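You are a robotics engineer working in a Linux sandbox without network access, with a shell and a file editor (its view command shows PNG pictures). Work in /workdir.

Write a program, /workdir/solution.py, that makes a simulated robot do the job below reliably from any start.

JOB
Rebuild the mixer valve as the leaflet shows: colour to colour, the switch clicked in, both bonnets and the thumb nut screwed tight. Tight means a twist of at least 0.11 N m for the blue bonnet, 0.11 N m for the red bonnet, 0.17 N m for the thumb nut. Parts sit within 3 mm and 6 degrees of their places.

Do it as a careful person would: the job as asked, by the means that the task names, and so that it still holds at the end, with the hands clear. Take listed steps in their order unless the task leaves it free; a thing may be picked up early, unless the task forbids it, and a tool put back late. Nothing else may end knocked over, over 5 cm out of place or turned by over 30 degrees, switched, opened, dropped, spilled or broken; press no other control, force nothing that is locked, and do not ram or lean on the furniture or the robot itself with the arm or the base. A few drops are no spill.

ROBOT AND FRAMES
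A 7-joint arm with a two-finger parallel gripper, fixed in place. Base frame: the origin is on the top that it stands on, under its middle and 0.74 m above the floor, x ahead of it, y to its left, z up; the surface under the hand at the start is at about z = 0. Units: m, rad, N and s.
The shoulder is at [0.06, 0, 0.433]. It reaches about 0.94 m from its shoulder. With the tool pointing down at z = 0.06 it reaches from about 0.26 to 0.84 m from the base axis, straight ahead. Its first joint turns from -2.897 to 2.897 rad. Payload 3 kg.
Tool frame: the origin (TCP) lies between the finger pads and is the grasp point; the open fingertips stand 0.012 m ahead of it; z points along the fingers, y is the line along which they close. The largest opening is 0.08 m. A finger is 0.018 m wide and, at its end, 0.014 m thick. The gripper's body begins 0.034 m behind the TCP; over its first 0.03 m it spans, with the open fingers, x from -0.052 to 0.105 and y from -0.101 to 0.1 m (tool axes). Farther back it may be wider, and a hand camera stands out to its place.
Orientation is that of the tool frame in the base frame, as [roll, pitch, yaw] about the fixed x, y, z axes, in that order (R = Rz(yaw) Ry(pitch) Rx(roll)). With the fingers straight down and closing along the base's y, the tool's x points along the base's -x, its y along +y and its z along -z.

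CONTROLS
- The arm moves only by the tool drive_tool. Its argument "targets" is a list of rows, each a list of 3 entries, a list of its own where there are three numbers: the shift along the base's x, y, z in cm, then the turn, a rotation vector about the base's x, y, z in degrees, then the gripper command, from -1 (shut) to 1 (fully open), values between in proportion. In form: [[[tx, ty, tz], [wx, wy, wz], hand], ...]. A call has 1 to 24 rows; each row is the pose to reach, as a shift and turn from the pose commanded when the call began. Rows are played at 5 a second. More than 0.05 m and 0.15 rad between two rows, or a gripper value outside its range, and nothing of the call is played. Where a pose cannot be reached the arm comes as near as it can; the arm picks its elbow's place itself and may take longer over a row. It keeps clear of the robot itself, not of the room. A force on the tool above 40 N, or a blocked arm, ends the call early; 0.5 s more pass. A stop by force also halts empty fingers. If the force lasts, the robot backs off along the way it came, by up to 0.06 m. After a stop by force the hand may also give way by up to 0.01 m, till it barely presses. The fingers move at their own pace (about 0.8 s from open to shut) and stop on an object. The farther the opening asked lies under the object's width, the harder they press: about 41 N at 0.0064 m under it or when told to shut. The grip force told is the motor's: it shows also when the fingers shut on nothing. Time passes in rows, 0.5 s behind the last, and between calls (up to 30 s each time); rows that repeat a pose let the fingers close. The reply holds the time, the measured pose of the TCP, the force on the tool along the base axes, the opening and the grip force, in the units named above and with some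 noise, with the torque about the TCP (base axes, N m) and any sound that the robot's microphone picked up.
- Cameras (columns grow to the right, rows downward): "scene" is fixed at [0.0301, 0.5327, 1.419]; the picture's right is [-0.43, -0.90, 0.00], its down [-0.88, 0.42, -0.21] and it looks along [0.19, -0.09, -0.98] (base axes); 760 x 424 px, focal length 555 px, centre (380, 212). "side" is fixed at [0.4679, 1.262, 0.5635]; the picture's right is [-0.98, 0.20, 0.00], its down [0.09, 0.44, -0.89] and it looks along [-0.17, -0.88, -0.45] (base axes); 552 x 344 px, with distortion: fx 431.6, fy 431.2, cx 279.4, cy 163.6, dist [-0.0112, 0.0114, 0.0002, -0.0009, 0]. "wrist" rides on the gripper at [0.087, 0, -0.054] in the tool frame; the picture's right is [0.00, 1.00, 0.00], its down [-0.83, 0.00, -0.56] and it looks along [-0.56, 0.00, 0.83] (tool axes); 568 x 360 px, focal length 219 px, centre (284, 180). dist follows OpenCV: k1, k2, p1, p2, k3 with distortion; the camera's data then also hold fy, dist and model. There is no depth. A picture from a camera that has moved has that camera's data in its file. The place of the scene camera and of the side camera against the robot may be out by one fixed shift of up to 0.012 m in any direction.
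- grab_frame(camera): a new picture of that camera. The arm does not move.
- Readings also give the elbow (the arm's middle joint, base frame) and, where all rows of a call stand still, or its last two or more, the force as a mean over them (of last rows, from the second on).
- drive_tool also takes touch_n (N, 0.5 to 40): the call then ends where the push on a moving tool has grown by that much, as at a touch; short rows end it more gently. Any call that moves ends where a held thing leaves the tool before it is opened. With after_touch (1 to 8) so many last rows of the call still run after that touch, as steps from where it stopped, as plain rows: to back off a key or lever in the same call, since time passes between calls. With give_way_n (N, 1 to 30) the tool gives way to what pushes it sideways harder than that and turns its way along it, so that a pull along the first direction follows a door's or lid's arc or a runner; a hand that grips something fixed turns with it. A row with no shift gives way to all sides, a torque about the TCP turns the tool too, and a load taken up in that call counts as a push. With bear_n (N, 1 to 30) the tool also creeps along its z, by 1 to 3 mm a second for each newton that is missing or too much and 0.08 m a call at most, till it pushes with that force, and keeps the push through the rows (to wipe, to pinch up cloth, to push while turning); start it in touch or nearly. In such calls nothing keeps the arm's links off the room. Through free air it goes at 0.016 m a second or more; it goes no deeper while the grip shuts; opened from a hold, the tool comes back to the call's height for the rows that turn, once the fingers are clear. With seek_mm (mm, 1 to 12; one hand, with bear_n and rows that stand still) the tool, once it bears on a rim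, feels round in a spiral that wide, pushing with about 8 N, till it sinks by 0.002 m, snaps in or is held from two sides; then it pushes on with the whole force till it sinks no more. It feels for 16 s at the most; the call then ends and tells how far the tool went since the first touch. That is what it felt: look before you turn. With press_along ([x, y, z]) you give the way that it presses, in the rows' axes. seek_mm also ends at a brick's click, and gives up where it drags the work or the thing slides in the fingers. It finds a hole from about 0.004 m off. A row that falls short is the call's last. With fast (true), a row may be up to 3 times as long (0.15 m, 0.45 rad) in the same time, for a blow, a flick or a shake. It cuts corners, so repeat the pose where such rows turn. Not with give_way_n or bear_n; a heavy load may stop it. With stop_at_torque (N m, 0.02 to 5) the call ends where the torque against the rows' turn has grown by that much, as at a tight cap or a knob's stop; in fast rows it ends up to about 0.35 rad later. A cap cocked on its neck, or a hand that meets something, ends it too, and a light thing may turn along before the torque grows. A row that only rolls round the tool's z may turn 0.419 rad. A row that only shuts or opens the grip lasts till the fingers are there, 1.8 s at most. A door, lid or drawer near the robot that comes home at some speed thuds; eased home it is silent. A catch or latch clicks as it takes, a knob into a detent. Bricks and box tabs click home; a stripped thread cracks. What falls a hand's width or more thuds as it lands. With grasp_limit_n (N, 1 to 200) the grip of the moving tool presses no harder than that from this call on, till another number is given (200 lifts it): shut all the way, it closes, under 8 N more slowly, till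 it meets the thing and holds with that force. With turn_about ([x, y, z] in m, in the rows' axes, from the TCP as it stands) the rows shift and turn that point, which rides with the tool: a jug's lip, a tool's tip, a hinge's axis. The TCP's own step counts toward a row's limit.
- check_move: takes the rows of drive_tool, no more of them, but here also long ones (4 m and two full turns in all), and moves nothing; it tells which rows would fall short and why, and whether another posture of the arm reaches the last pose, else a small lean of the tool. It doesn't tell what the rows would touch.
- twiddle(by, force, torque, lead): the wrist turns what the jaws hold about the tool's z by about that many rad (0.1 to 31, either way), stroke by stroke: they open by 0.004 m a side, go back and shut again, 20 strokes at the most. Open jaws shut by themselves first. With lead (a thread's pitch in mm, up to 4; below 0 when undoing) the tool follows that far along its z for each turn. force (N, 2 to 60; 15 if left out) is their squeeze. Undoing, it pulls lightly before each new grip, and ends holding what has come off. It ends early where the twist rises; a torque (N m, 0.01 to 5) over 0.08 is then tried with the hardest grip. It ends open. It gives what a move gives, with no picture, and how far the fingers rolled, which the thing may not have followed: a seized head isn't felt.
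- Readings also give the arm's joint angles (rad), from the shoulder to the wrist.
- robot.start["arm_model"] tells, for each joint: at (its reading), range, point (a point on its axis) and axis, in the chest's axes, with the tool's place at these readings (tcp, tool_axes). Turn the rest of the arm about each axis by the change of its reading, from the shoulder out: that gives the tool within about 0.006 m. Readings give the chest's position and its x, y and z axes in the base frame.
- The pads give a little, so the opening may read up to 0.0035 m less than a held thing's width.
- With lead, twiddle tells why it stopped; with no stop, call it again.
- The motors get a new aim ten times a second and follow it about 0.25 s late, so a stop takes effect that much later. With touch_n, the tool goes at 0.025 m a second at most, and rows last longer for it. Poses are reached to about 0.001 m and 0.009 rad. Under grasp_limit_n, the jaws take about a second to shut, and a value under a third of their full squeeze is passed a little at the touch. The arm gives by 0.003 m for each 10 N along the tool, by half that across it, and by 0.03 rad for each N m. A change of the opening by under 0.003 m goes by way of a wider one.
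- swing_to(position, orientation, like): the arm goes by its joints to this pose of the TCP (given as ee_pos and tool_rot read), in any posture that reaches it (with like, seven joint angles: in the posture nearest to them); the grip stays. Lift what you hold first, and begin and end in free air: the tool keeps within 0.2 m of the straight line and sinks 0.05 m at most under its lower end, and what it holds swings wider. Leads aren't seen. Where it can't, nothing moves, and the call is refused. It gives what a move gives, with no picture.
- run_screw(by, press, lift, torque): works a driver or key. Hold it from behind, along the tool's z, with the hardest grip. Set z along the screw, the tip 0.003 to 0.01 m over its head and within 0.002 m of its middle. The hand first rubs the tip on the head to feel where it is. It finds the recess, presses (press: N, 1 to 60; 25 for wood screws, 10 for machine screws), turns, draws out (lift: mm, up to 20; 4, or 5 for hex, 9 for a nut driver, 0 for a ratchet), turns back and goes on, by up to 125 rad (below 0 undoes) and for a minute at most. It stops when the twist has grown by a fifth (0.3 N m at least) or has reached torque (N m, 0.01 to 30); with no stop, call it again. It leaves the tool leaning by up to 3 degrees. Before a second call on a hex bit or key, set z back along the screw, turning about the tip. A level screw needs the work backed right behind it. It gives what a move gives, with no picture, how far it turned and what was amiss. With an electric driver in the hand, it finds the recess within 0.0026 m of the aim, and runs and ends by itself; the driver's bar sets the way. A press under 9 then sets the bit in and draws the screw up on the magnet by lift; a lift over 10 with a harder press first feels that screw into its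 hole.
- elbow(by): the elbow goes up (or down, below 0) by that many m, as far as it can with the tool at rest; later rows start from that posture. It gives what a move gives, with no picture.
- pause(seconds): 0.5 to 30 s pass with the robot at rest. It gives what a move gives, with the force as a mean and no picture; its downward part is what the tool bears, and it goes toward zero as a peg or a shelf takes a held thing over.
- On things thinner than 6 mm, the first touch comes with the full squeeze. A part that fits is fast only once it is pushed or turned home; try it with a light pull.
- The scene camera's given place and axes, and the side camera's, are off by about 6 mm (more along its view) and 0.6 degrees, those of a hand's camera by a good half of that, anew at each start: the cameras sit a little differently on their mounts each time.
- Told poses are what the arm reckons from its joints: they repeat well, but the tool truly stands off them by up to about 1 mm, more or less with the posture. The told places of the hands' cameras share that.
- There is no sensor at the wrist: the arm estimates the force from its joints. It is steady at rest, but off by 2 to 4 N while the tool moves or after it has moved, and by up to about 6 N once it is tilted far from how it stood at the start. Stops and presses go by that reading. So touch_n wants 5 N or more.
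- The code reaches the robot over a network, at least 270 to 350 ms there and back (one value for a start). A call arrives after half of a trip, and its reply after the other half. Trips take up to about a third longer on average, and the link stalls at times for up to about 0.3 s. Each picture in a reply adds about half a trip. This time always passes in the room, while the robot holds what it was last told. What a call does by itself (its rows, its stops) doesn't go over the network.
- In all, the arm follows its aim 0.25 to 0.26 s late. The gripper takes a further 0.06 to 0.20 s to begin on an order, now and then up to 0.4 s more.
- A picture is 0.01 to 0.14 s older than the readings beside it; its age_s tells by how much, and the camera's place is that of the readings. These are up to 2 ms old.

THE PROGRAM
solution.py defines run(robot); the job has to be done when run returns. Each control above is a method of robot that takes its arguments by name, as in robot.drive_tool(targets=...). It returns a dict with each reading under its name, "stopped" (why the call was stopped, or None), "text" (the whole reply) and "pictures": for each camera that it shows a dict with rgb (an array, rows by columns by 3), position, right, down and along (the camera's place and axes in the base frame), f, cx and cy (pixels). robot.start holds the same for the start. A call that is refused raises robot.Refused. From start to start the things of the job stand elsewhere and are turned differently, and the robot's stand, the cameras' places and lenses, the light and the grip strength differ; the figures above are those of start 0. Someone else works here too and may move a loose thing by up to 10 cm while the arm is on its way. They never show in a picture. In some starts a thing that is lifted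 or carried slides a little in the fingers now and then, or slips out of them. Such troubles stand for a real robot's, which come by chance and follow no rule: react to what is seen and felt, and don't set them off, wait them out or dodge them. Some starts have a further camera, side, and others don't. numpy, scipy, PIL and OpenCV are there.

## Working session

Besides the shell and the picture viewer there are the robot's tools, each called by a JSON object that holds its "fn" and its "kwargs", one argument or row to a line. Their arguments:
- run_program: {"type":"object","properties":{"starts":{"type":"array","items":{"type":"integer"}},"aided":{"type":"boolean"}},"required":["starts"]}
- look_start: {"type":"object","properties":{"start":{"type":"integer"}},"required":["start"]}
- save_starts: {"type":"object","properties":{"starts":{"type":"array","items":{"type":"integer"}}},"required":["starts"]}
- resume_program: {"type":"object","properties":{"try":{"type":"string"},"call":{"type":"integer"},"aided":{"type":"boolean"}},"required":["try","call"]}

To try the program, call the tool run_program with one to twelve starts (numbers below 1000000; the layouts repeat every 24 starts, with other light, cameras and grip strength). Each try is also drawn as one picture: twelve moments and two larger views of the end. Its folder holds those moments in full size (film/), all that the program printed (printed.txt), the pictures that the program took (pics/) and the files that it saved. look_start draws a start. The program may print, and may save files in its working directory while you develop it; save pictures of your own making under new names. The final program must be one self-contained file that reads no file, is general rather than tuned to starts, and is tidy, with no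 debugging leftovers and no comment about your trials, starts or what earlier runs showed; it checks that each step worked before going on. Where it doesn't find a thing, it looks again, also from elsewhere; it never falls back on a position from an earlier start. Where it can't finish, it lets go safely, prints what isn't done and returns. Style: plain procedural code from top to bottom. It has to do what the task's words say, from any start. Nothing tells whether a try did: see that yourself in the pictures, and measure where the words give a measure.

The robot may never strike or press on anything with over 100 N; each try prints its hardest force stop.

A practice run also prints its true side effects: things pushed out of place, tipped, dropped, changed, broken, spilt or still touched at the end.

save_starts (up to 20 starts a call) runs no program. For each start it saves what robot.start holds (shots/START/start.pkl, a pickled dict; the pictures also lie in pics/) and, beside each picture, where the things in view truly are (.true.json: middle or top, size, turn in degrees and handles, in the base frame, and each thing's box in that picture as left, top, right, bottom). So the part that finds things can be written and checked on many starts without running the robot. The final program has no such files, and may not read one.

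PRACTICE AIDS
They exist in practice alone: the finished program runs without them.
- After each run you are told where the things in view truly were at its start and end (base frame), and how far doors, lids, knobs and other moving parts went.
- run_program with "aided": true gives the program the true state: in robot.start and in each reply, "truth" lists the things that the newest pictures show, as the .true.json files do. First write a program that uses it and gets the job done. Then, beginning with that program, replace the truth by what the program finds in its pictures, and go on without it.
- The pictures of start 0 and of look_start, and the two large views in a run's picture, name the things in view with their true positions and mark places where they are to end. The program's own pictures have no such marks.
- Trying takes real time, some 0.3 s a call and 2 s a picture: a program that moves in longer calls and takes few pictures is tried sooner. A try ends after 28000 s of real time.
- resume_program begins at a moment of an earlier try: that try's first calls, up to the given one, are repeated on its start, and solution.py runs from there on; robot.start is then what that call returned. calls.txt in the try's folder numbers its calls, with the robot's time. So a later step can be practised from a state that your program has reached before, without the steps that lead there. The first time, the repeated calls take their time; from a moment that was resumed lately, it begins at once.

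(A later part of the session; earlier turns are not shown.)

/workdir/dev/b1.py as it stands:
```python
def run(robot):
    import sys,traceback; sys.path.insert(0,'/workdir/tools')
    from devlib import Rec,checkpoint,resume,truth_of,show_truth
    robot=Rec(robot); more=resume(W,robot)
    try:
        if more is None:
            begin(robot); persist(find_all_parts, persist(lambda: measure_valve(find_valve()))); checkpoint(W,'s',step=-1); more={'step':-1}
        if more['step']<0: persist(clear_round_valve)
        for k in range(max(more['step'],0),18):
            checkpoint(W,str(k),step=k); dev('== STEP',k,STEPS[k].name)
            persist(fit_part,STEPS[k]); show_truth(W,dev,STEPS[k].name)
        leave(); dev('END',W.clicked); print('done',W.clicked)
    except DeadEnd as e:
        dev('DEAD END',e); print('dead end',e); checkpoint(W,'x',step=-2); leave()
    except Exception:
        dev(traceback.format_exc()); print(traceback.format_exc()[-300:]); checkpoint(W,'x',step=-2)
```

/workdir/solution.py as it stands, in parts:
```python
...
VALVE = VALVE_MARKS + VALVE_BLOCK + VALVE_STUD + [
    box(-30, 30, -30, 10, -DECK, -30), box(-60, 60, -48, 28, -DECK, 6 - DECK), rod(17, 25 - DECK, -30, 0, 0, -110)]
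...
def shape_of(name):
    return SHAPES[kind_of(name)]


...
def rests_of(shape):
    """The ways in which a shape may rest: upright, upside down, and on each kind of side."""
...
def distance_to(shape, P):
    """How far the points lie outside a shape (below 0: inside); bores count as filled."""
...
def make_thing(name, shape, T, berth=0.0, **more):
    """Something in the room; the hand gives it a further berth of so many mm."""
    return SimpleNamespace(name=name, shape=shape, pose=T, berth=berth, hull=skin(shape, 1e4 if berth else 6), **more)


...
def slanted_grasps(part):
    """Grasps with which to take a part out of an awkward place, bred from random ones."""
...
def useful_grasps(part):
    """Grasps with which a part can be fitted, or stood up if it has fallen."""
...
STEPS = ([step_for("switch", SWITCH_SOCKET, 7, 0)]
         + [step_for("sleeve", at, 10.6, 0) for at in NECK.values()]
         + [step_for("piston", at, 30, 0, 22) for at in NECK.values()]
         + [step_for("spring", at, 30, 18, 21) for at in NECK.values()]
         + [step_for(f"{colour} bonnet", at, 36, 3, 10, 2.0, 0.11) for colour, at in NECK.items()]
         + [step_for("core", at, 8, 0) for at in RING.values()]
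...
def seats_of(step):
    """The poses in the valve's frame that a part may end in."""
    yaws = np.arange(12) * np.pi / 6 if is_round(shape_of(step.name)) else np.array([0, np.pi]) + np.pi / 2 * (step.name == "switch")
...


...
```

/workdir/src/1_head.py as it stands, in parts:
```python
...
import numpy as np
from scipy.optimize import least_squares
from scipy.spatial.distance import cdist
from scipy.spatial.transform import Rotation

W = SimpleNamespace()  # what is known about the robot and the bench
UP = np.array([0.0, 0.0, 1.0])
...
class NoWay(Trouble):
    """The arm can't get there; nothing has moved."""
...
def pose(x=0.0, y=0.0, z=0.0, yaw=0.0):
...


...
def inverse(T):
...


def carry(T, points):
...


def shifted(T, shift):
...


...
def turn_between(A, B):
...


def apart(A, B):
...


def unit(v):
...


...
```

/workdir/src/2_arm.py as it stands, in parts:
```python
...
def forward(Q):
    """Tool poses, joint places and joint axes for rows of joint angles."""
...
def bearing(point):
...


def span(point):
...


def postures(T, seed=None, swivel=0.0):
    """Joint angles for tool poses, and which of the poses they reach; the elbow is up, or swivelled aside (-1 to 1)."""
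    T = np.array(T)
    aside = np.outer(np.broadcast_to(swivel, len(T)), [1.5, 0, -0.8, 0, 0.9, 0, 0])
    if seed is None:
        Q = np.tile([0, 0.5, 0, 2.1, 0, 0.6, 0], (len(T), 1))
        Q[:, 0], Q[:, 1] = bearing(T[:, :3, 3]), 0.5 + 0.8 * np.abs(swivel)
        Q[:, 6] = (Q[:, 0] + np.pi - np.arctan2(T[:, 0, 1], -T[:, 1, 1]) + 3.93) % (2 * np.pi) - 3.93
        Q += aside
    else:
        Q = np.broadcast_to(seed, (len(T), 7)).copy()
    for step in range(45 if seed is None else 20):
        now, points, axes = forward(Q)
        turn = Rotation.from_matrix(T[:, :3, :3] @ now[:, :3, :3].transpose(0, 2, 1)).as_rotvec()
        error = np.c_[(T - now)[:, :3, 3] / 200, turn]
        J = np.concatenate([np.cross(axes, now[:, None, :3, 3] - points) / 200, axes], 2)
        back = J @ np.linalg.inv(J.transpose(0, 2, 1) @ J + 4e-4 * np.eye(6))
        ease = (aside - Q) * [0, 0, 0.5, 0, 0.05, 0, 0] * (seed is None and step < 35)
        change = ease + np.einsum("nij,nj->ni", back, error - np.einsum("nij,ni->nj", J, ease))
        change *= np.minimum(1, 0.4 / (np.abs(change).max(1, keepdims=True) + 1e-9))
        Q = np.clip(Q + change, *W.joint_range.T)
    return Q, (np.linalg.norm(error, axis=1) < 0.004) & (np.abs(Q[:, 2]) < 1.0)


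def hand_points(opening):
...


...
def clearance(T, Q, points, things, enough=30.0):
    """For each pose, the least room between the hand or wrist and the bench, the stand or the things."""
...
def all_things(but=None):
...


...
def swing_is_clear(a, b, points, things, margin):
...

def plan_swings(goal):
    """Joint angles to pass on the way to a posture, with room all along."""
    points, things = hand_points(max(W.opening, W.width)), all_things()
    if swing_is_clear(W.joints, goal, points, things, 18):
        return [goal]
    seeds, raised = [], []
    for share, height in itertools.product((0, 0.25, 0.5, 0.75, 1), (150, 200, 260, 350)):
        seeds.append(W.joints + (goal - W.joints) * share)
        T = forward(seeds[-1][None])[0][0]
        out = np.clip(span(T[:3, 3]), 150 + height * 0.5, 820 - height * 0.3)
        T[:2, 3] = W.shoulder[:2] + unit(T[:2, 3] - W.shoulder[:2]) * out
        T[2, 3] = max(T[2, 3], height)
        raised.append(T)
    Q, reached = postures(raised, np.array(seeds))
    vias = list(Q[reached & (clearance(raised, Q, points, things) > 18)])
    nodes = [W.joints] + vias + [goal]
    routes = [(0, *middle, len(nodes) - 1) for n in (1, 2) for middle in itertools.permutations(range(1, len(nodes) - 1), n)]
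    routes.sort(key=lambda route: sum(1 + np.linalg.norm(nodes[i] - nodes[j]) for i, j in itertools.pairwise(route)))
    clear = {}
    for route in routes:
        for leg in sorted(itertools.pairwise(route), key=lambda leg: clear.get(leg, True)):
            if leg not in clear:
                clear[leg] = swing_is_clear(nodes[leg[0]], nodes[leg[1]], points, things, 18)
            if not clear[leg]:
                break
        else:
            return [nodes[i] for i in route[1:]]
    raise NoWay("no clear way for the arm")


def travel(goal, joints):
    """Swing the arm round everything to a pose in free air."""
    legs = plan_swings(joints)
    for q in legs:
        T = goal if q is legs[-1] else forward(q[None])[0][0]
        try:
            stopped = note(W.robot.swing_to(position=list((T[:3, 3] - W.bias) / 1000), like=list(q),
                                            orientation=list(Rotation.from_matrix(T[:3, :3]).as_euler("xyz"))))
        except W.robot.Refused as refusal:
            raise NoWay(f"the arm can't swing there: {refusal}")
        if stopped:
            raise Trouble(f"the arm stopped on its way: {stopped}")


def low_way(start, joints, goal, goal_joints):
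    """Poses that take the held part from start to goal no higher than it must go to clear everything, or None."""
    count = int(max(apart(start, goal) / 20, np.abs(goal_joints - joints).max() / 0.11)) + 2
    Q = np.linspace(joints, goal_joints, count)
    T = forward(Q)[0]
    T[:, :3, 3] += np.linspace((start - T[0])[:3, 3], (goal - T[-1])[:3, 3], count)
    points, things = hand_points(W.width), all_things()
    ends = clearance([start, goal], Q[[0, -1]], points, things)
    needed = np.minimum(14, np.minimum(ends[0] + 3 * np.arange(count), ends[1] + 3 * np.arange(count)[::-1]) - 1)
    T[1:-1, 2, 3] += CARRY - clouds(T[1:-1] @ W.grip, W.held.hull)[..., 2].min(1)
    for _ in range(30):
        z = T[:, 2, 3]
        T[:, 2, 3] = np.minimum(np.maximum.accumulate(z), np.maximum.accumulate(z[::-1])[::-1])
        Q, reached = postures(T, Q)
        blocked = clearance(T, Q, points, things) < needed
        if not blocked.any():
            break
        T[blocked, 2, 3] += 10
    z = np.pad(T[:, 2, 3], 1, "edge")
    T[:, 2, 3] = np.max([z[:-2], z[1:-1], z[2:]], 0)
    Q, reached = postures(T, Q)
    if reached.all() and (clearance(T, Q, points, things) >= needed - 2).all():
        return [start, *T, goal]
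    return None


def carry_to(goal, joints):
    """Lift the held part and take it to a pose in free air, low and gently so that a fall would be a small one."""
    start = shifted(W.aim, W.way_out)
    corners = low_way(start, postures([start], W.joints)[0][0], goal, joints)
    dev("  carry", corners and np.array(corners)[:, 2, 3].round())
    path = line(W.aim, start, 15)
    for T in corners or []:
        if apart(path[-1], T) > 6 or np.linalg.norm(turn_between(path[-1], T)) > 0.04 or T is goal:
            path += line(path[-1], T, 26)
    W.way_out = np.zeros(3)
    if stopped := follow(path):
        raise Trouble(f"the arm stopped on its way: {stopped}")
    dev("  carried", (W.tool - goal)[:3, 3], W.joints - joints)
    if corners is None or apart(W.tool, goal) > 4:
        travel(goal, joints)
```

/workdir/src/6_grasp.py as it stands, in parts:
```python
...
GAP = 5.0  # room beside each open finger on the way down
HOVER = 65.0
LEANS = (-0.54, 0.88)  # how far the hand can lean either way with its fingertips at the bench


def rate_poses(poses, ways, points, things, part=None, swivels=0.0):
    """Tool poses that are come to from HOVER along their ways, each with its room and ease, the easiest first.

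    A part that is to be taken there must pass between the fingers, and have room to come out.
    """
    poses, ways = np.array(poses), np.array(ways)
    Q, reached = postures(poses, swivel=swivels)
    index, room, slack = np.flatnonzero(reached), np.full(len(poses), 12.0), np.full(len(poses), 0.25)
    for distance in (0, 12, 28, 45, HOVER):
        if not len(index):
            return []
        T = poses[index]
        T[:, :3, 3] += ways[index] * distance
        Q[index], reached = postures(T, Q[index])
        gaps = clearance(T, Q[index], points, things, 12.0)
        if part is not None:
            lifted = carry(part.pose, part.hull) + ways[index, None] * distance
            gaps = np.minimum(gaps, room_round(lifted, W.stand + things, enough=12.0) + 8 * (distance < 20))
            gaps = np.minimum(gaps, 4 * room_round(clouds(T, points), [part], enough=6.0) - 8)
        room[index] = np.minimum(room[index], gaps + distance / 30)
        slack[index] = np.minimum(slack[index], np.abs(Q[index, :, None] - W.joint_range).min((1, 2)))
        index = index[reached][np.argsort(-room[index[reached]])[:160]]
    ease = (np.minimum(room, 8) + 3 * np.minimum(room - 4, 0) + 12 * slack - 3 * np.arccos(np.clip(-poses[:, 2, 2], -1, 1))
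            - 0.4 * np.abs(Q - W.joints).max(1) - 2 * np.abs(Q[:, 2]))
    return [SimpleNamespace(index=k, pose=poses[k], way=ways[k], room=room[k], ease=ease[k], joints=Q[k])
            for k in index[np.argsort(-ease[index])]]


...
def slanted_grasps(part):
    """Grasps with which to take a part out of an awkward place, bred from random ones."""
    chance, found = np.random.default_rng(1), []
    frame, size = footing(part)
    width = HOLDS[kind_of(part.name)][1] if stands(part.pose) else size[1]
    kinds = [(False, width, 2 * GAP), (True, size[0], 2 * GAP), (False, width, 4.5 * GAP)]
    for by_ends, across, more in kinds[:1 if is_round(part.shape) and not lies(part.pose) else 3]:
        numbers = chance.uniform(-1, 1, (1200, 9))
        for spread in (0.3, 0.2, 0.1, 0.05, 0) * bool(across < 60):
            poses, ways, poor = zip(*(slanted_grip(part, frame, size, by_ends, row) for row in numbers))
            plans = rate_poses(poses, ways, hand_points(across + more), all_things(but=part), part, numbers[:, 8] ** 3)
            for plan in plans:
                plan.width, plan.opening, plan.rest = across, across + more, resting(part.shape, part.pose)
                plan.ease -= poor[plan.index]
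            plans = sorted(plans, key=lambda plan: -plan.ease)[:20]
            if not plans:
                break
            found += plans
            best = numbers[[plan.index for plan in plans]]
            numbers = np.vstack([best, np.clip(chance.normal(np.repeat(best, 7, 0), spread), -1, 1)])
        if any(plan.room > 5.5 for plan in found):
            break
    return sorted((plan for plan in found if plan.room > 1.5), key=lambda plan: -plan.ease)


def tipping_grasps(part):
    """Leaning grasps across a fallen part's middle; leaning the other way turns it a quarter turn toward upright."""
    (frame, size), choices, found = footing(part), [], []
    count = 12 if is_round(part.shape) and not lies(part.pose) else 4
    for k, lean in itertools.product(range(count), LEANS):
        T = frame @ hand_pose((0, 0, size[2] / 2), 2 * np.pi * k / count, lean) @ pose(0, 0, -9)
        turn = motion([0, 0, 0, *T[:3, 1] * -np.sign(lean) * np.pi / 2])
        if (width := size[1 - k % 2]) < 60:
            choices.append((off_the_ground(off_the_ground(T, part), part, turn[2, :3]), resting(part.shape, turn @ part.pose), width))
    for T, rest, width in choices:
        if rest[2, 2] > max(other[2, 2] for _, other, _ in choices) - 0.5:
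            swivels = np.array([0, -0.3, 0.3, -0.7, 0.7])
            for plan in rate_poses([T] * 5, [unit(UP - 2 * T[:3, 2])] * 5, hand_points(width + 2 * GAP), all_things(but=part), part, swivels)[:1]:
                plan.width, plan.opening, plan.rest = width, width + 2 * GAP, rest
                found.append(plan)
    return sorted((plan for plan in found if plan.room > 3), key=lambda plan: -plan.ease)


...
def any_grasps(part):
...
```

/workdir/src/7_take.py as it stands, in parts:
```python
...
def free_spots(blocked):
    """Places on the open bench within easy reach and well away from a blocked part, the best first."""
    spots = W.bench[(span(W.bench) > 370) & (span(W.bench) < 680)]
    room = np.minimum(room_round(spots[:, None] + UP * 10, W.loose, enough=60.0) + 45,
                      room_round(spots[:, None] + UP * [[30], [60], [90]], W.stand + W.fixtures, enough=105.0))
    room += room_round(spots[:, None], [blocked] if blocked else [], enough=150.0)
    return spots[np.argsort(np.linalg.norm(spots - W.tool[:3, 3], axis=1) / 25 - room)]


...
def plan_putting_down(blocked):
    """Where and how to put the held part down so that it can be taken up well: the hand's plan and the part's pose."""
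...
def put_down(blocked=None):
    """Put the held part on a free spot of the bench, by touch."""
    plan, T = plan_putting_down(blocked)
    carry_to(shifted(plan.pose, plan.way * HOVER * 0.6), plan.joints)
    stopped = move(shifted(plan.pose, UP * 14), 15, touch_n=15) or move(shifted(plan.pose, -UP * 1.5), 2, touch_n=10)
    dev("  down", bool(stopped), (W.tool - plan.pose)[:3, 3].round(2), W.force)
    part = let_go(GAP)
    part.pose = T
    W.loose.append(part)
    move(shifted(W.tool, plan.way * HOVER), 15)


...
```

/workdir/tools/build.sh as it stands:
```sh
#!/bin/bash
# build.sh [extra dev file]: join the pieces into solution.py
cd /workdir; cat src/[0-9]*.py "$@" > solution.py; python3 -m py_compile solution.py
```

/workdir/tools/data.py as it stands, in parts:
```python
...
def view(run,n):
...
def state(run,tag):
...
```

```bash
cd /workdir && python3 - <<'EOF'
import re
def sub(path,old,new):
    s=open(path).read(); assert s.count(old)==1,(path,old[:50],s.count(old)); open(path,'w').write(s.replace(old,new))
sub('src/1_head.py','from scipy.optimize import least_squares\n','from scipy.optimize import least_squares\nfrom scipy.sparse.csgraph import dijkstra\n')
sub('src/2_arm.py','''def postures(T, seed=None, swivel=0.0):
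    """Joint angles for tool poses, and which of the poses they reach; the elbow is up, or swivelled aside (-1 to 1)."""
    T = np.array(T)
    aside = np.outer(np.broadcast_to(swivel, len(T)), [1.5, 0, -0.8, 0, 0.9, 0, 0])
    if seed is None:
        Q = np.tile([0, 0.5, 0, 2.1, 0, 0.6, 0], (len(T), 1))
        Q[:, 0], Q[:, 1] = bearing(T[:, :3, 3]), 0.5 + 0.8 * np.abs(swivel)
        Q[:, 6] = (Q[:, 0] + np.pi - np.arctan2(T[:, 0, 1], -T[:, 1, 1]) + 3.93) % (2 * np.pi) - 3.93
        Q += aside
''','''def postures(T, seed=None, style=(0.0, 0.0)):
    """Joint angles for tool poses, and which of the poses they reach.

    Without a seed, the style says how far the elbow is swivelled aside and the forearm turned over (-1 to 1).
    """
    T, style = np.array(T), np.broadcast_to(style, (len(T), 2))
    aside = style @ [[1.5, 0, -0.8, 0, 0.9, 0, 0], [0, 0, 0, 0, 2.2, 0, 0]]
    if seed is None:
        Q = aside + [0, 0.5, 0, 2.1, 0, 0.6, 0]
        Q[:, 0] += bearing(T[:, :3, 3])
        Q[:, 1] += 0.8 * np.abs(style[:, 0])
        roll = inverse(forward(Q)[0]) @ T
        Q[:, 6] = (np.arctan2(roll[:, 1, 0] - roll[:, 0, 1], roll[:, 0, 0] + roll[:, 1, 1]) + 3.93) % (2 * np.pi) - 3.93
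''')
s=open('src/2_arm.py').read()
a=s.index('def plan_swings'); b=s.index('def travel')
s=s[:a]+'''def stopovers(goal, points, things):
    """Postures in free air through which the arm may go to a goal, and what each costs: those above the
    direct way, then random ones round it."""
    shares, heights = np.array(list(itertools.product((0, 0.25, 0.5, 0.75, 1), (150, 200, 260, 350)))).T
    Q = W.joints + np.outer(shares, goal - W.joints)
    T = forward(Q)[0]
    out = np.clip(span(T[:, :3, 3]), 150 + heights * 0.5, 820 - heights * 0.3)
    T[:, :2, 3] = W.shoulder[:2] + unit(T[:, :2, 3] - W.shoulder[:2]) * out[:, None]
    T[:, 2, 3] = np.maximum(T[:, 2, 3], heights)
    chance = np.random.default_rng(len(W.failed))
    strays = W.joints + np.outer(chance.uniform(-0.4, 1.4, 200).clip(0, 1), goal - W.joints)
    strays += chance.normal([0, -0.2, 0, -0.2, 0, 0, 0], 0.4, (200, 7)) * chance.uniform(0.2, 1.2, (200, 1))
    Q = np.vstack([postures(T, Q)[0], strays.clip(*W.joint_range.T)])
    T = forward(Q)[0]
    usable = (T[:, 2, 2] < -0.3) & (T[:, 2, 3] < 500) & (clearance(T, Q, points, things) > 18)
    return Q[usable], np.where(np.arange(len(Q)) < len(shares), 1.0, 2.5)[usable]


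def plan_swings(goal):
    """Joint angles to pass on the way to a posture, with room all along."""
    points, things = hand_points(max(W.opening, W.width)), all_things()
    if swing_is_clear(W.joints, goal, points, things, 18):
        return [goal]
    vias, tolls = stopovers(goal, points, things)
    nodes, clear = np.vstack([goal, vias, W.joints]), set()
    cost = cdist(nodes, nodes) + np.r_[1, tolls, 1]
    for _ in range(300):
        onward, route = dijkstra(cost, indices=0, return_predecessors=True)[1], [len(nodes) - 1]
        while route[-1] > 0:
            route.append(onward[route[-1]])
        if route[-1] < 0:
            break
        for i, j in itertools.pairwise(route):
            if (i, j) not in clear and not swing_is_clear(nodes[i], nodes[j], points, things, 18):
                cost[i, j] = cost[j, i] = np.inf
                break
            clear.add((i, j))
        else:
            return list(nodes[route[1:]])
    raise NoWay("no clear way for the arm")


'''+s[b:]
open('src/2_arm.py','w').write(s)
sub('src/2_arm.py','''    if reached.all() and (clearance(T, Q, points, things) >= needed - 2).all():''','''    if reached.all() and np.abs(Q[:, 4]).max() < 1.8 and (clearance(T, Q, points, things) >= needed - 2).all():''')
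sub('src/2_arm.py','''    if corners is None or apart(W.tool, goal) > 4:''','''    if corners is None or apart(W.tool, goal) > 4 or np.linalg.norm(turn_between(W.tool, goal)) > 0.04:''')
sub('src/6_grasp.py','part=None, swivels=0.0):','part=None, styles=(0.0, 0.0)):')
sub('src/6_grasp.py','postures(poses, swivel=swivels)','postures(poses, style=styles)')
sub('src/6_grasp.py','- 2 * np.abs(Q[:, 2]))','- 2 * np.abs(Q[:, 2]) - 2 * (np.abs(Q[:, 4]) > 1.8))')
sub('src/6_grasp.py','chance.uniform(-1, 1, (1200, 9))','chance.uniform(-1, 1, (2400, 10))')
sub('src/6_grasp.py','numbers[:, 8] ** 3)','numbers[:, 8:] ** 3)')
sub('src/6_grasp.py','''            swivels = np.array([0, -0.3, 0.3, -0.7, 0.7])
            for plan in rate_poses([T] * 5, [unit(UP - 2 * T[:3, 2])] * 5, hand_points(width + 2 * GAP), all_things(but=part), part, swivels)[:1]:
''','''            poses, ways = [T] * len(STYLES), [unit(UP - 2 * T[:3, 2])] * len(STYLES)
            for plan in rate_poses(poses, ways, hand_points(width + 2 * GAP), all_things(but=part), part, STYLES)[:1]:
''')
sub('src/6_grasp.py','''LEANS = (-0.54, 0.88)  # how far the hand can lean either way with its fingertips at the bench
''','''LEANS = (-0.54, 0.88)  # how far the hand can lean either way with its fingertips at the bench
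STYLES = [(0, 0), (-0.3, 0), (0.3, 0), (-0.7, 0), (0.7, 0), (-0.5, -0.8), (0.5, 0.8)]  # see postures
''')
sub('src/7_take.py','axis=1) / 25 - room)]','axis=1) / 12 - room)]')
sub('src/7_take.py','''    carry_to(shifted(plan.pose, plan.way * HOVER * 0.6), plan.joints)
''','''    hover, bench = shifted(plan.pose, plan.way * HOVER * 0.6), W.bench
    W.bench = bench[np.linalg.norm(bench - T[:3, 3], axis=1) > 60]  # should the way there fail, the next try goes elsewhere
    carry_to(hover, postures([hover], plan.joints)[0][0])
    W.bench = bench
''')
EOF
tools/build.sh dev/b1.py && cat > tmp/t34.py <<'EOF'
import sys; sys.path.insert(0,'/workdir/tools')
from data import *
import solution
solution.dev=lambda *a:None
for run in ('026_start19','026_start20','026_start21'):
    state(run,'x'); inv=inverse(W.valve.pose)
    t=time.time(); plan,P=plan_putting_down(None); goal=shifted(plan.pose,plan.way*HOVER*0.6); q=postures([goal],plan.joints)[0][0]; print(run,' goal',goal[:3,3],q,plan.ease,time.time()-t)
    print(' low',low_way(W.tool,W.joints,goal,q) is not None)
    t=time.time()
    try: 
        legs=plan_swings(q); print(np.c_[legs,forward(np.array(legs))[0][:,:3,3]])
    except NoWay as e: print(e)
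    print(time.time()-t)
state('026_start48','x'); inv=inverse(W.valve.pose)
p=min((q for q in W.loose if q.name=='tube'),key=lambda q:apart(q.pose,W.valve.pose))
t=time.time(); plans=any_grasps(p); print(time.time()-t,len(plans))
for pl in plans[:3]: print(pl.room,pl.ease,pl.joints,pl.way)
W.opening=W.width=plans[0].opening
t=time.time(); legs=plan_swings(plans[0].joints); print(W.joints,np.array(legs),time.time()-t)
EOF
python3 tmp/t34.py; grep -n "swivel" src/*.py tools/*.py
```

```text
026_start19  goal [  95.48 -373.34   78.04] [-2.32  0.63  0.56  2.67 -0.21  0.03  1.45] 3.420506079858063 0.21249699592590332
 low False
[[  -2.35    0.35    0.44    2.98   -0.05   -0.09    1.25   13.35 -276.11  107.8 ]
 [  -2.32    0.63    0.56    2.67   -0.21    0.03    1.45   95.48 -373.34   78.04]]
3.4002044200897217
026_start20  goal [ 86.11 372.21  64.72] [ 0.32  0.88  0.67  2.64 -0.43 -0.01 -1.58] 3.1852909382936607 0.22994351387023926
 low True
[[  0.03   0.19   0.76   2.82   0.21   0.59  -2.49 220.7  225.95 150.  ]
 [  0.4    0.64   0.84   2.71  -0.42   0.45  -1.82  32.83 308.49 104.13]
 [  0.32   0.88   0.67   2.64  -0.43  -0.01  -1.58  86.11 372.21  64.72]]
1.3585286140441895
026_start21  goal [ 347.55 -507.11   60.74] [-1.06  0.87  0.    1.74  0.01  0.84 -3.12] 5.5993997619470885 0.1406409740447998
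 low False
[[  -1.48   -0.06    0.57    2.87   -0.38    0.1    -2.58  314.75 -299.8   229.98]
 [  -1.06    0.87    0.      1.74    0.01    0.84   -3.12  347.55 -507.11   60.74]]
4.539314031600952
13.423715591430664 32
8.453858349335531 3.3931370649541064 [ 1.24  0.5  -0.09  2.69 -2.45  0.88  0.07] [-0.52 -0.22  0.83]
8.453858349335531 3.3931370649541064 [ 1.24  0.5  -0.09  2.69 -2.45  0.88  0.07] [-0.52 -0.22  0.83]
7.330776510612935 3.1855441300735086 [ 1.23  0.52 -0.06  2.69 -2.38  0.94  0.07] [-0.55 -0.21  0.81]
[ 1.91 -0.9  -0.75  2.95 -0.79  1.02 -1.78] [[ 1.24  0.5  -0.09  2.69 -2.45  0.88  0.07]] 0.04544186592102051
src/2_arm.py:41:    Without a seed, the style says how far the elbow is swivelled aside and the forearm turned over (-1 to 1).
```

```bash
cd /workdir && python3 - <<'EOF'
def sub(path,old,new):
    s=open(path).read(); assert s.count(old)==1,(path,old[:50],s.count(old)); open(path,'w').write(s.replace(old,new))
sub('src/7_take.py','''    return spots[np.argsort(np.linalg.norm(spots - W.tool[:3, 3], axis=1) / 12 - room)]''','''    detour = np.linalg.norm(spots - W.tool[:3, 3], axis=1) + 2 * np.abs(span(spots) - 520)
    return spots[np.argsort(detour / 15 - room)]''')
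EOF
tools/build.sh dev/b1.py; ls runs/023_start10/; tail -n 12 runs/023_start10/dev.txt | cut -c1-300; cat tmp/t26.py | head -40
```

```text
calls.txt
ck_dnut.pkl
ck_dpiston.pkl
ck_dtile.pkl
ck_dtube.pkl
ck_s.pkl
dev.txt
film
film.png
pics
printed.txt
solution.py
views
[330 672]   carried [ 0.03 -0.77 -0.04] [ 0.03  0.   -0.03 -0.    0.04  0.01 -0.03]
[332 677]   down False [ 0.63 -0.27  0.06] [0.1 0.2 3.7]
[334 680]   truth [('brass tube', array([532.,  46.,   9.]), 90)]
[334 680] restage blue coil [(12.0, 11.0, array([ 0.03,  0.74, -0.  ,  1.94, -0.  ,  0.46,  1.73]), array([ 0.,  0., -1.]), array([0., 0., 1.]))]
[337 684]   there blue coil [ 1.16 -0.06 -0.03] match 0.47 doubt 4.8
[340 690]   between [ 0.12  0.24 -0.34] z -0.13 match 0.45
[341 692]   shut 29.5 27.7 [0.1 0.6 1.6]
[342 692]   in hand [-0.04  0.11  0.04] match 0.46 foot [ 0.09  0.11 29.7 ] axis [-0.04  0.  ]
[342 692]   carry [95. 95. 95. 95.]
[343 695]   carried [ 0.3  -0.09  0.65] [ 0.03 -0.   -0.03 -0.    0.05  0.01 -0.04]
[345 700]   down False [ 0.4   0.31 -0.15] [-0.1 -0.1  2. ]
[347 703] END
import sys,re; sys.path.insert(0,'/workdir/tools')
from data import *
import solution
solution.dev=lambda *a:None
out=[]
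for run in sys.argv[2:]:
    state(run,'s'); start=list(W.loose); n0=pickle.load(open('runs/%s/ck_s.pkl'%run,'rb'))['n']
    ids=sorted(int(f.split('/')[-1][:-4]) for f in glob.glob('runs/%s/views/*.pkl'%run))
    W.first_views=[view(run,i) for i in ids if i<=n0]; blank_out(W.first_views,start)
    prev=0; known=list(start); seen={}
    for l in open('runs/%s/dev.txt'%run):
        m=re.match(r'\[(\d+) ',l)
        if not m: continue
        n=int(m.group(1))
        if 'DROP' in l: name=l.split('DROP ')[1].strip(); count=0
        if ' found ' in l and count<3:
            count+=1
            vs=[view(run,i) for i in ids if prev+1<i<=n]
            truth={(t['name'],tuple(t['centre'])):t for v in vs for t in (v.truth or [])}.values()
            things=[(NAMES.get(t['name'],t['name']).replace('micro ',''),np.array(t['centre'])*1000,t) for t in truth]
            W.loose=[p for p in start if p.name!=name and p.name!='switch' and (p.name=='nut' or any(a==p.name and np.linalg.norm((c-p.pose[:3,3])[:2])<5 for a,c,t in things))]
            W.loose+=[p for p in start if p.name==name and any(a==p.name and np.linalg.norm((c-p.pose[:3,3])[:2])<5 for a,c,t in things)]
            if name!='switch': W.loose+=[seen.get('switch') or [p for p in start if p.name=='switch'][0]]
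            W.loose+=[p for k,p in seen.items() if k not in(name,'switch')]
            W.lost=[]; W.failed=[]; W.fitted=[]
            blank_out(vs,[W.valve]+W.loose)
            around=np.mean([on_level(v,v.centre-[0,30],0)[0] for v in vs],0); half=120 if len(vs)<10 else 250
            k=len(W.loose); t=time.time(); find_parts(vs,bench_cells(around,half,half,4),[name],SURE,True)
            if len(W.loose)>k: seen[name]=W.loose[-1]
            tr=[c for a,c,t in things if a==name and c[2]>0]
            g=sorted(W.guesses,key=lambda g:g[0]); mid=lambda p:carry(p.pose,[0,0,height_of(p.shape)/2])
            true=[(u,p) for u,p in g if any(np.linalg.norm((mid(p)-c)[:2])<10 for c in tr)] if name not in('switch','nut') else g[:1]
            false=[(u,p) for u,p in g if not true or np.linalg.norm(mid(p)-mid(true[0][1]))>20]
            f=lambda L:[(round(float(u),1),mid(p).round().tolist(),round(float(outline_score(best_views(vs,mid(p)),p.shape,p.pose)),2)) for u,p in L[:1]]
            (not true or true[0][0]>5 or (false and false[0][0]<35)) and print(run[4:],n,name,len(vs),'true',f(true),'false',f(false),'%.0fs'%(time.time()-t),flush=True)
            if false and false[0][0]<SURE*1.3:
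                p=false[0][1]; out+=[crop(v,mid(p),40,200,[(p.shape,p.pose)]) for v in (best_views(vs,mid(p))*3)[:3]]
        prev=n
if out: sheet(out,6,sys.argv[1])
```

```bash
cd /workdir && python3 - <<'EOF'
import sys; sys.path.insert(0,'/workdir/tools')
from data import *
state('026_start48','12'); inv=inverse(W.valve.pose)
print([(q.name,carry(inv,q.pose[:3,3]).round(),q.pose[:3,3].round()) for q in W.loose])
EOF
grep -h "slip at\|TROUBLE" runs/02[1-6]*/dev.txt | grep -v "no clear way\|can't be reached" | cut -c1-120; grep -n "slip at" -A2 runs/02[1-6]*/dev.txt | cut -c1-200
```

```text
[('tile', array([263.,  87., -90.]), array([285.,  50.,   0.])), ('blue coil', array([-72.,  84., -91.]), array([519., 289.,  -1.])), ('tube', array([ 243., -118.,  -91.]), array([153., 210.,  -1.])), ('yoke', array([-212.,  100.,  -90.]), array([629., 377.,  -0.])), ('nut', array([-376., -121.,  -91.]), array([589., 649.,  -1.])), ('red coil', array([-195.,   15.,  -90.]), array([558., 425.,   0.]))]
[57 124] TROUBLE the switch slipped out of the fingers
[377 766] TROUBLE the red coil slipped out of the fingers
[38 104] TROUBLE the red coil is not free for the fingers
[116 228] TROUBLE the switch slipped out of the fingers
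[168 316] TROUBLE the switch is not to be found
[219 409] TROUBLE the switch is not to be found
[270 503] TROUBLE the switch is not to be found
[301 564] TROUBLE the switch was not between the fingers
[349 650] TROUBLE the switch is not to be found
[37 89] TROUBLE the blue bonnet is no longer where it was
[42 101]   slip at [-236.59  -39.85  -32.75] after 3.7 s
[42 101] TROUBLE the yoke slipped out of the fingers
[207 434] TROUBLE the spring was not between the fingers
[227 468] TROUBLE the spring is no longer where it was
[250 511] TROUBLE the spring was not between the fingers
[273 551] TROUBLE the spring was not between the fingers
[296 595] TROUBLE the spring was not between the fingers
[319 631] TROUBLE the spring was not between the fingers
[185 398] TROUBLE the core is no longer where it was
[363 734] TROUBLE the red bonnet is not to be found
[421 863] TROUBLE the spring was not between the fingers
[487 1374] TROUBLE the nut does not screw tight
[490 1379] TROUBLE no nut is to be seen
[493 1384] TROUBLE no nut is to be seen
[496 1389] TROUBLE no nut is to be seen
[499 1394] TROUBLE no nut is to be seen
[502 1399] TROUBLE no nut is to be seen
[414 913]   slip at [-246.71 -128.52  -26.01] after 3.5 s
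[414 913] TROUBLE the yoke slipped out of the fingers
[85 183] TROUBLE the sleeve is no longer where it was
[191 380]   slip at [  95.47 -233.19  -40.83] after 6.6 s
[191 380] TROUBLE the spring slipped out of the fingers
[367 851]   slip at [ 171.6  -147.16  -19.23] after 4.8 s
[367 851] TROUBLE the tube slipped out of the fingers
runs/023_start11/dev.txt:12:[42 101]   slip at [-236.59  -39.85  -32.75] after 3.7 s
runs/023_start11/dev.txt-13-[42 101] TROUBLE the yoke slipped out of the fingers
runs/023_start11/dev.txt-14-[57 126]   found [('yoke', array([ 540.33, -358.86,   -0.52]), array([0., 0., 1.]), 0.4)] knocked [] missing [] [(0.4, 'yoke', array([ 540., -359.,   -1.]), array([0., 0., 
--
runs/024_start15/dev.txt:305:[414 913]   slip at [-246.71 -128.52  -26.01] after 3.5 s
runs/024_start15/dev.txt-306-[414 913] TROUBLE the yoke slipped out of the fingers
runs/024_start15/dev.txt-307-[427 935]   found [('yoke', array([ 255.6 , -118.78,   17.13]), array([ 0., -0., -1.]), 0.7)] knocked [] missing [] [(0.7, 'yoke', array([ 256., -119.,   17.]), array([ 0.
--
runs/026_start20/dev.txt:121:[191 380]   slip at [  95.47 -233.19  -40.83] after 6.6 s
runs/026_start20/dev.txt-122-[191 380] TROUBLE the spring slipped out of the fingers
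runs/026_start20/dev.txt-123-[204 404]   found [('spring', array([506.87, -64.8 ,  -0.07]), array([0., 0., 1.]), 0.7)] knocked [] missing [] [(0.7, 'spring', array([507., -65.,  -0.]), array([0., 0., 
--
runs/026_start48/dev.txt:261:[367 851]   slip at [ 171.6  -147.16  -19.23] after 4.8 s
runs/026_start48/dev.txt-262-[367 851] TROUBLE the tube slipped out of the fingers
runs/026_start48/dev.txt-263-[382 874]   found [('tube', array([318.91, 309.86,  -1.28]), array([0., 0., 1.]), 7.7)] knocked [] missing [] [(7.7, 'tube', array([319., 310.,  -1.]), array([0., 0., 1.])
```

```bash
cd /workdir && sed -n 360,370p runs/026_start48/calls.txt | cut -c1-400; ls runs/026_start48/film; python3 - <<'EOF'
import sys; sys.path.insert(0,'/workdir/tools')
from data import *
state('026_start48','12'); inv=inverse(W.valve.pose)
ids=sorted(int(f.split('/')[-1][:-4]) for f in glob.glob('runs/026_start48/views/*.pkl'))
for i in ids:
    if 360<=i<=384:
        v=view('026_start48',i); print(i,carry(inv,v.tool[:3,3]).round(),[(carry(inv,np.array(t['centre'])*1000).round(),t['tilt']) for t in v.truth or [] if 'tube' in t['name']])
EOF
```

```text
360 839.4 s swing_to
361 839.8 s grab_frame
362 842.5 s drive_tool
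363 844.3 s drive_tool
364 844.7 s grab_frame
365 846.1 s drive_tool
366 846.5 s grab_frame
367 850.9 s drive_tool
368 852.3 s drive_tool
369 853.4 s drive_tool
370 856.3 s drive_tool
00_0s.png
01_28s.png
02_91s.png
03_126s.png
04_159s.png
05_217s.png
06_303s.png
07_375s.png
08_464s.png
09_618s.png
10_899s.png
11_1004s.png
361 [213. -90. -10.] [(array([19., -1., 27.]), 0), (array([ 243., -119.,  -71.]), 0)]
364 [ 242. -118.  -61.] [(array([19., -1., 27.]), 0), (array([ 243., -119.,  -71.]), 0)]
366 [ 241. -117.  -61.] [(array([19., -1., 27.]), 0), (array([ 242., -120.,  -71.]), 1)]
372 [211. -44.  28.] [(array([19., -1., 27.]), 0), (array([ 55., -74., -71.]), 0)]
374 [ 153. -161.   46.] [(array([19., -1., 27.]), 0), (array([ 55., -74., -71.]), 0)]
376 [ 172. -156.   46.] [(array([19., -1., 27.]), 0), (array([ 55., -74., -71.]), 0)]
378 [ 141. -217.   28.] [(array([19., -1., 27.]), 0), (array([ 55., -74., -71.]), 0)]
380 [ 78. -80.  46.] [(array([19., -1., 27.]), 0), (array([ 55., -74., -71.]), 0)]
382 [ 177. -160.   46.] [(array([19., -1., 27.]), 0), (array([ 55., -74., -71.]), 0)]
```

```bash
cd /workdir && cp solution.py tmp/sol_cov.py && cat > tmp/t35.py <<'EOF'
import sys; sys.path.insert(0,'/workdir/tools')
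from data import *
import solution
solution.dev=lambda *a:None
state('026_start48','x'); inv=inverse(W.valve.pose)
W.fitted=[make_thing(s.name,shape_of(s.name),W.valve.pose@seats_of(s)[0]) for s in STEPS[:13]]
for name,restk,yaw in (('tube',0,0),('tube',2,0),('tube',2,np.pi/2),('spring',0,0)):
    print(name,restk,yaw,flush=True)
    for y in (-20,-75,-125,-165):
        row=[]
        for x in (-85,-60,-35,0,35,60,85):
            sh=shape_of(name); T=W.valve.pose@pose(x,y,-90,yaw)@rests_of(sh)[restk]
            p=make_thing(name,sh,T); W.loose=[p]
            if distance_to(VALVE,carry(inv@T,p.hull)).min()<0: row.append('  #  '); continue
            u=useful_grasps(p); s=u or slanted_grasps(p)
            row.append(('U' if u else 'S')+'%4.1f'%s[0].room if s else '  -  ')
        print(y,' '.join(row),flush=True)
EOF
nohup python3 tmp/t35.py > tmp/t35.out 2>&1 &
```

```text
(no output)
```

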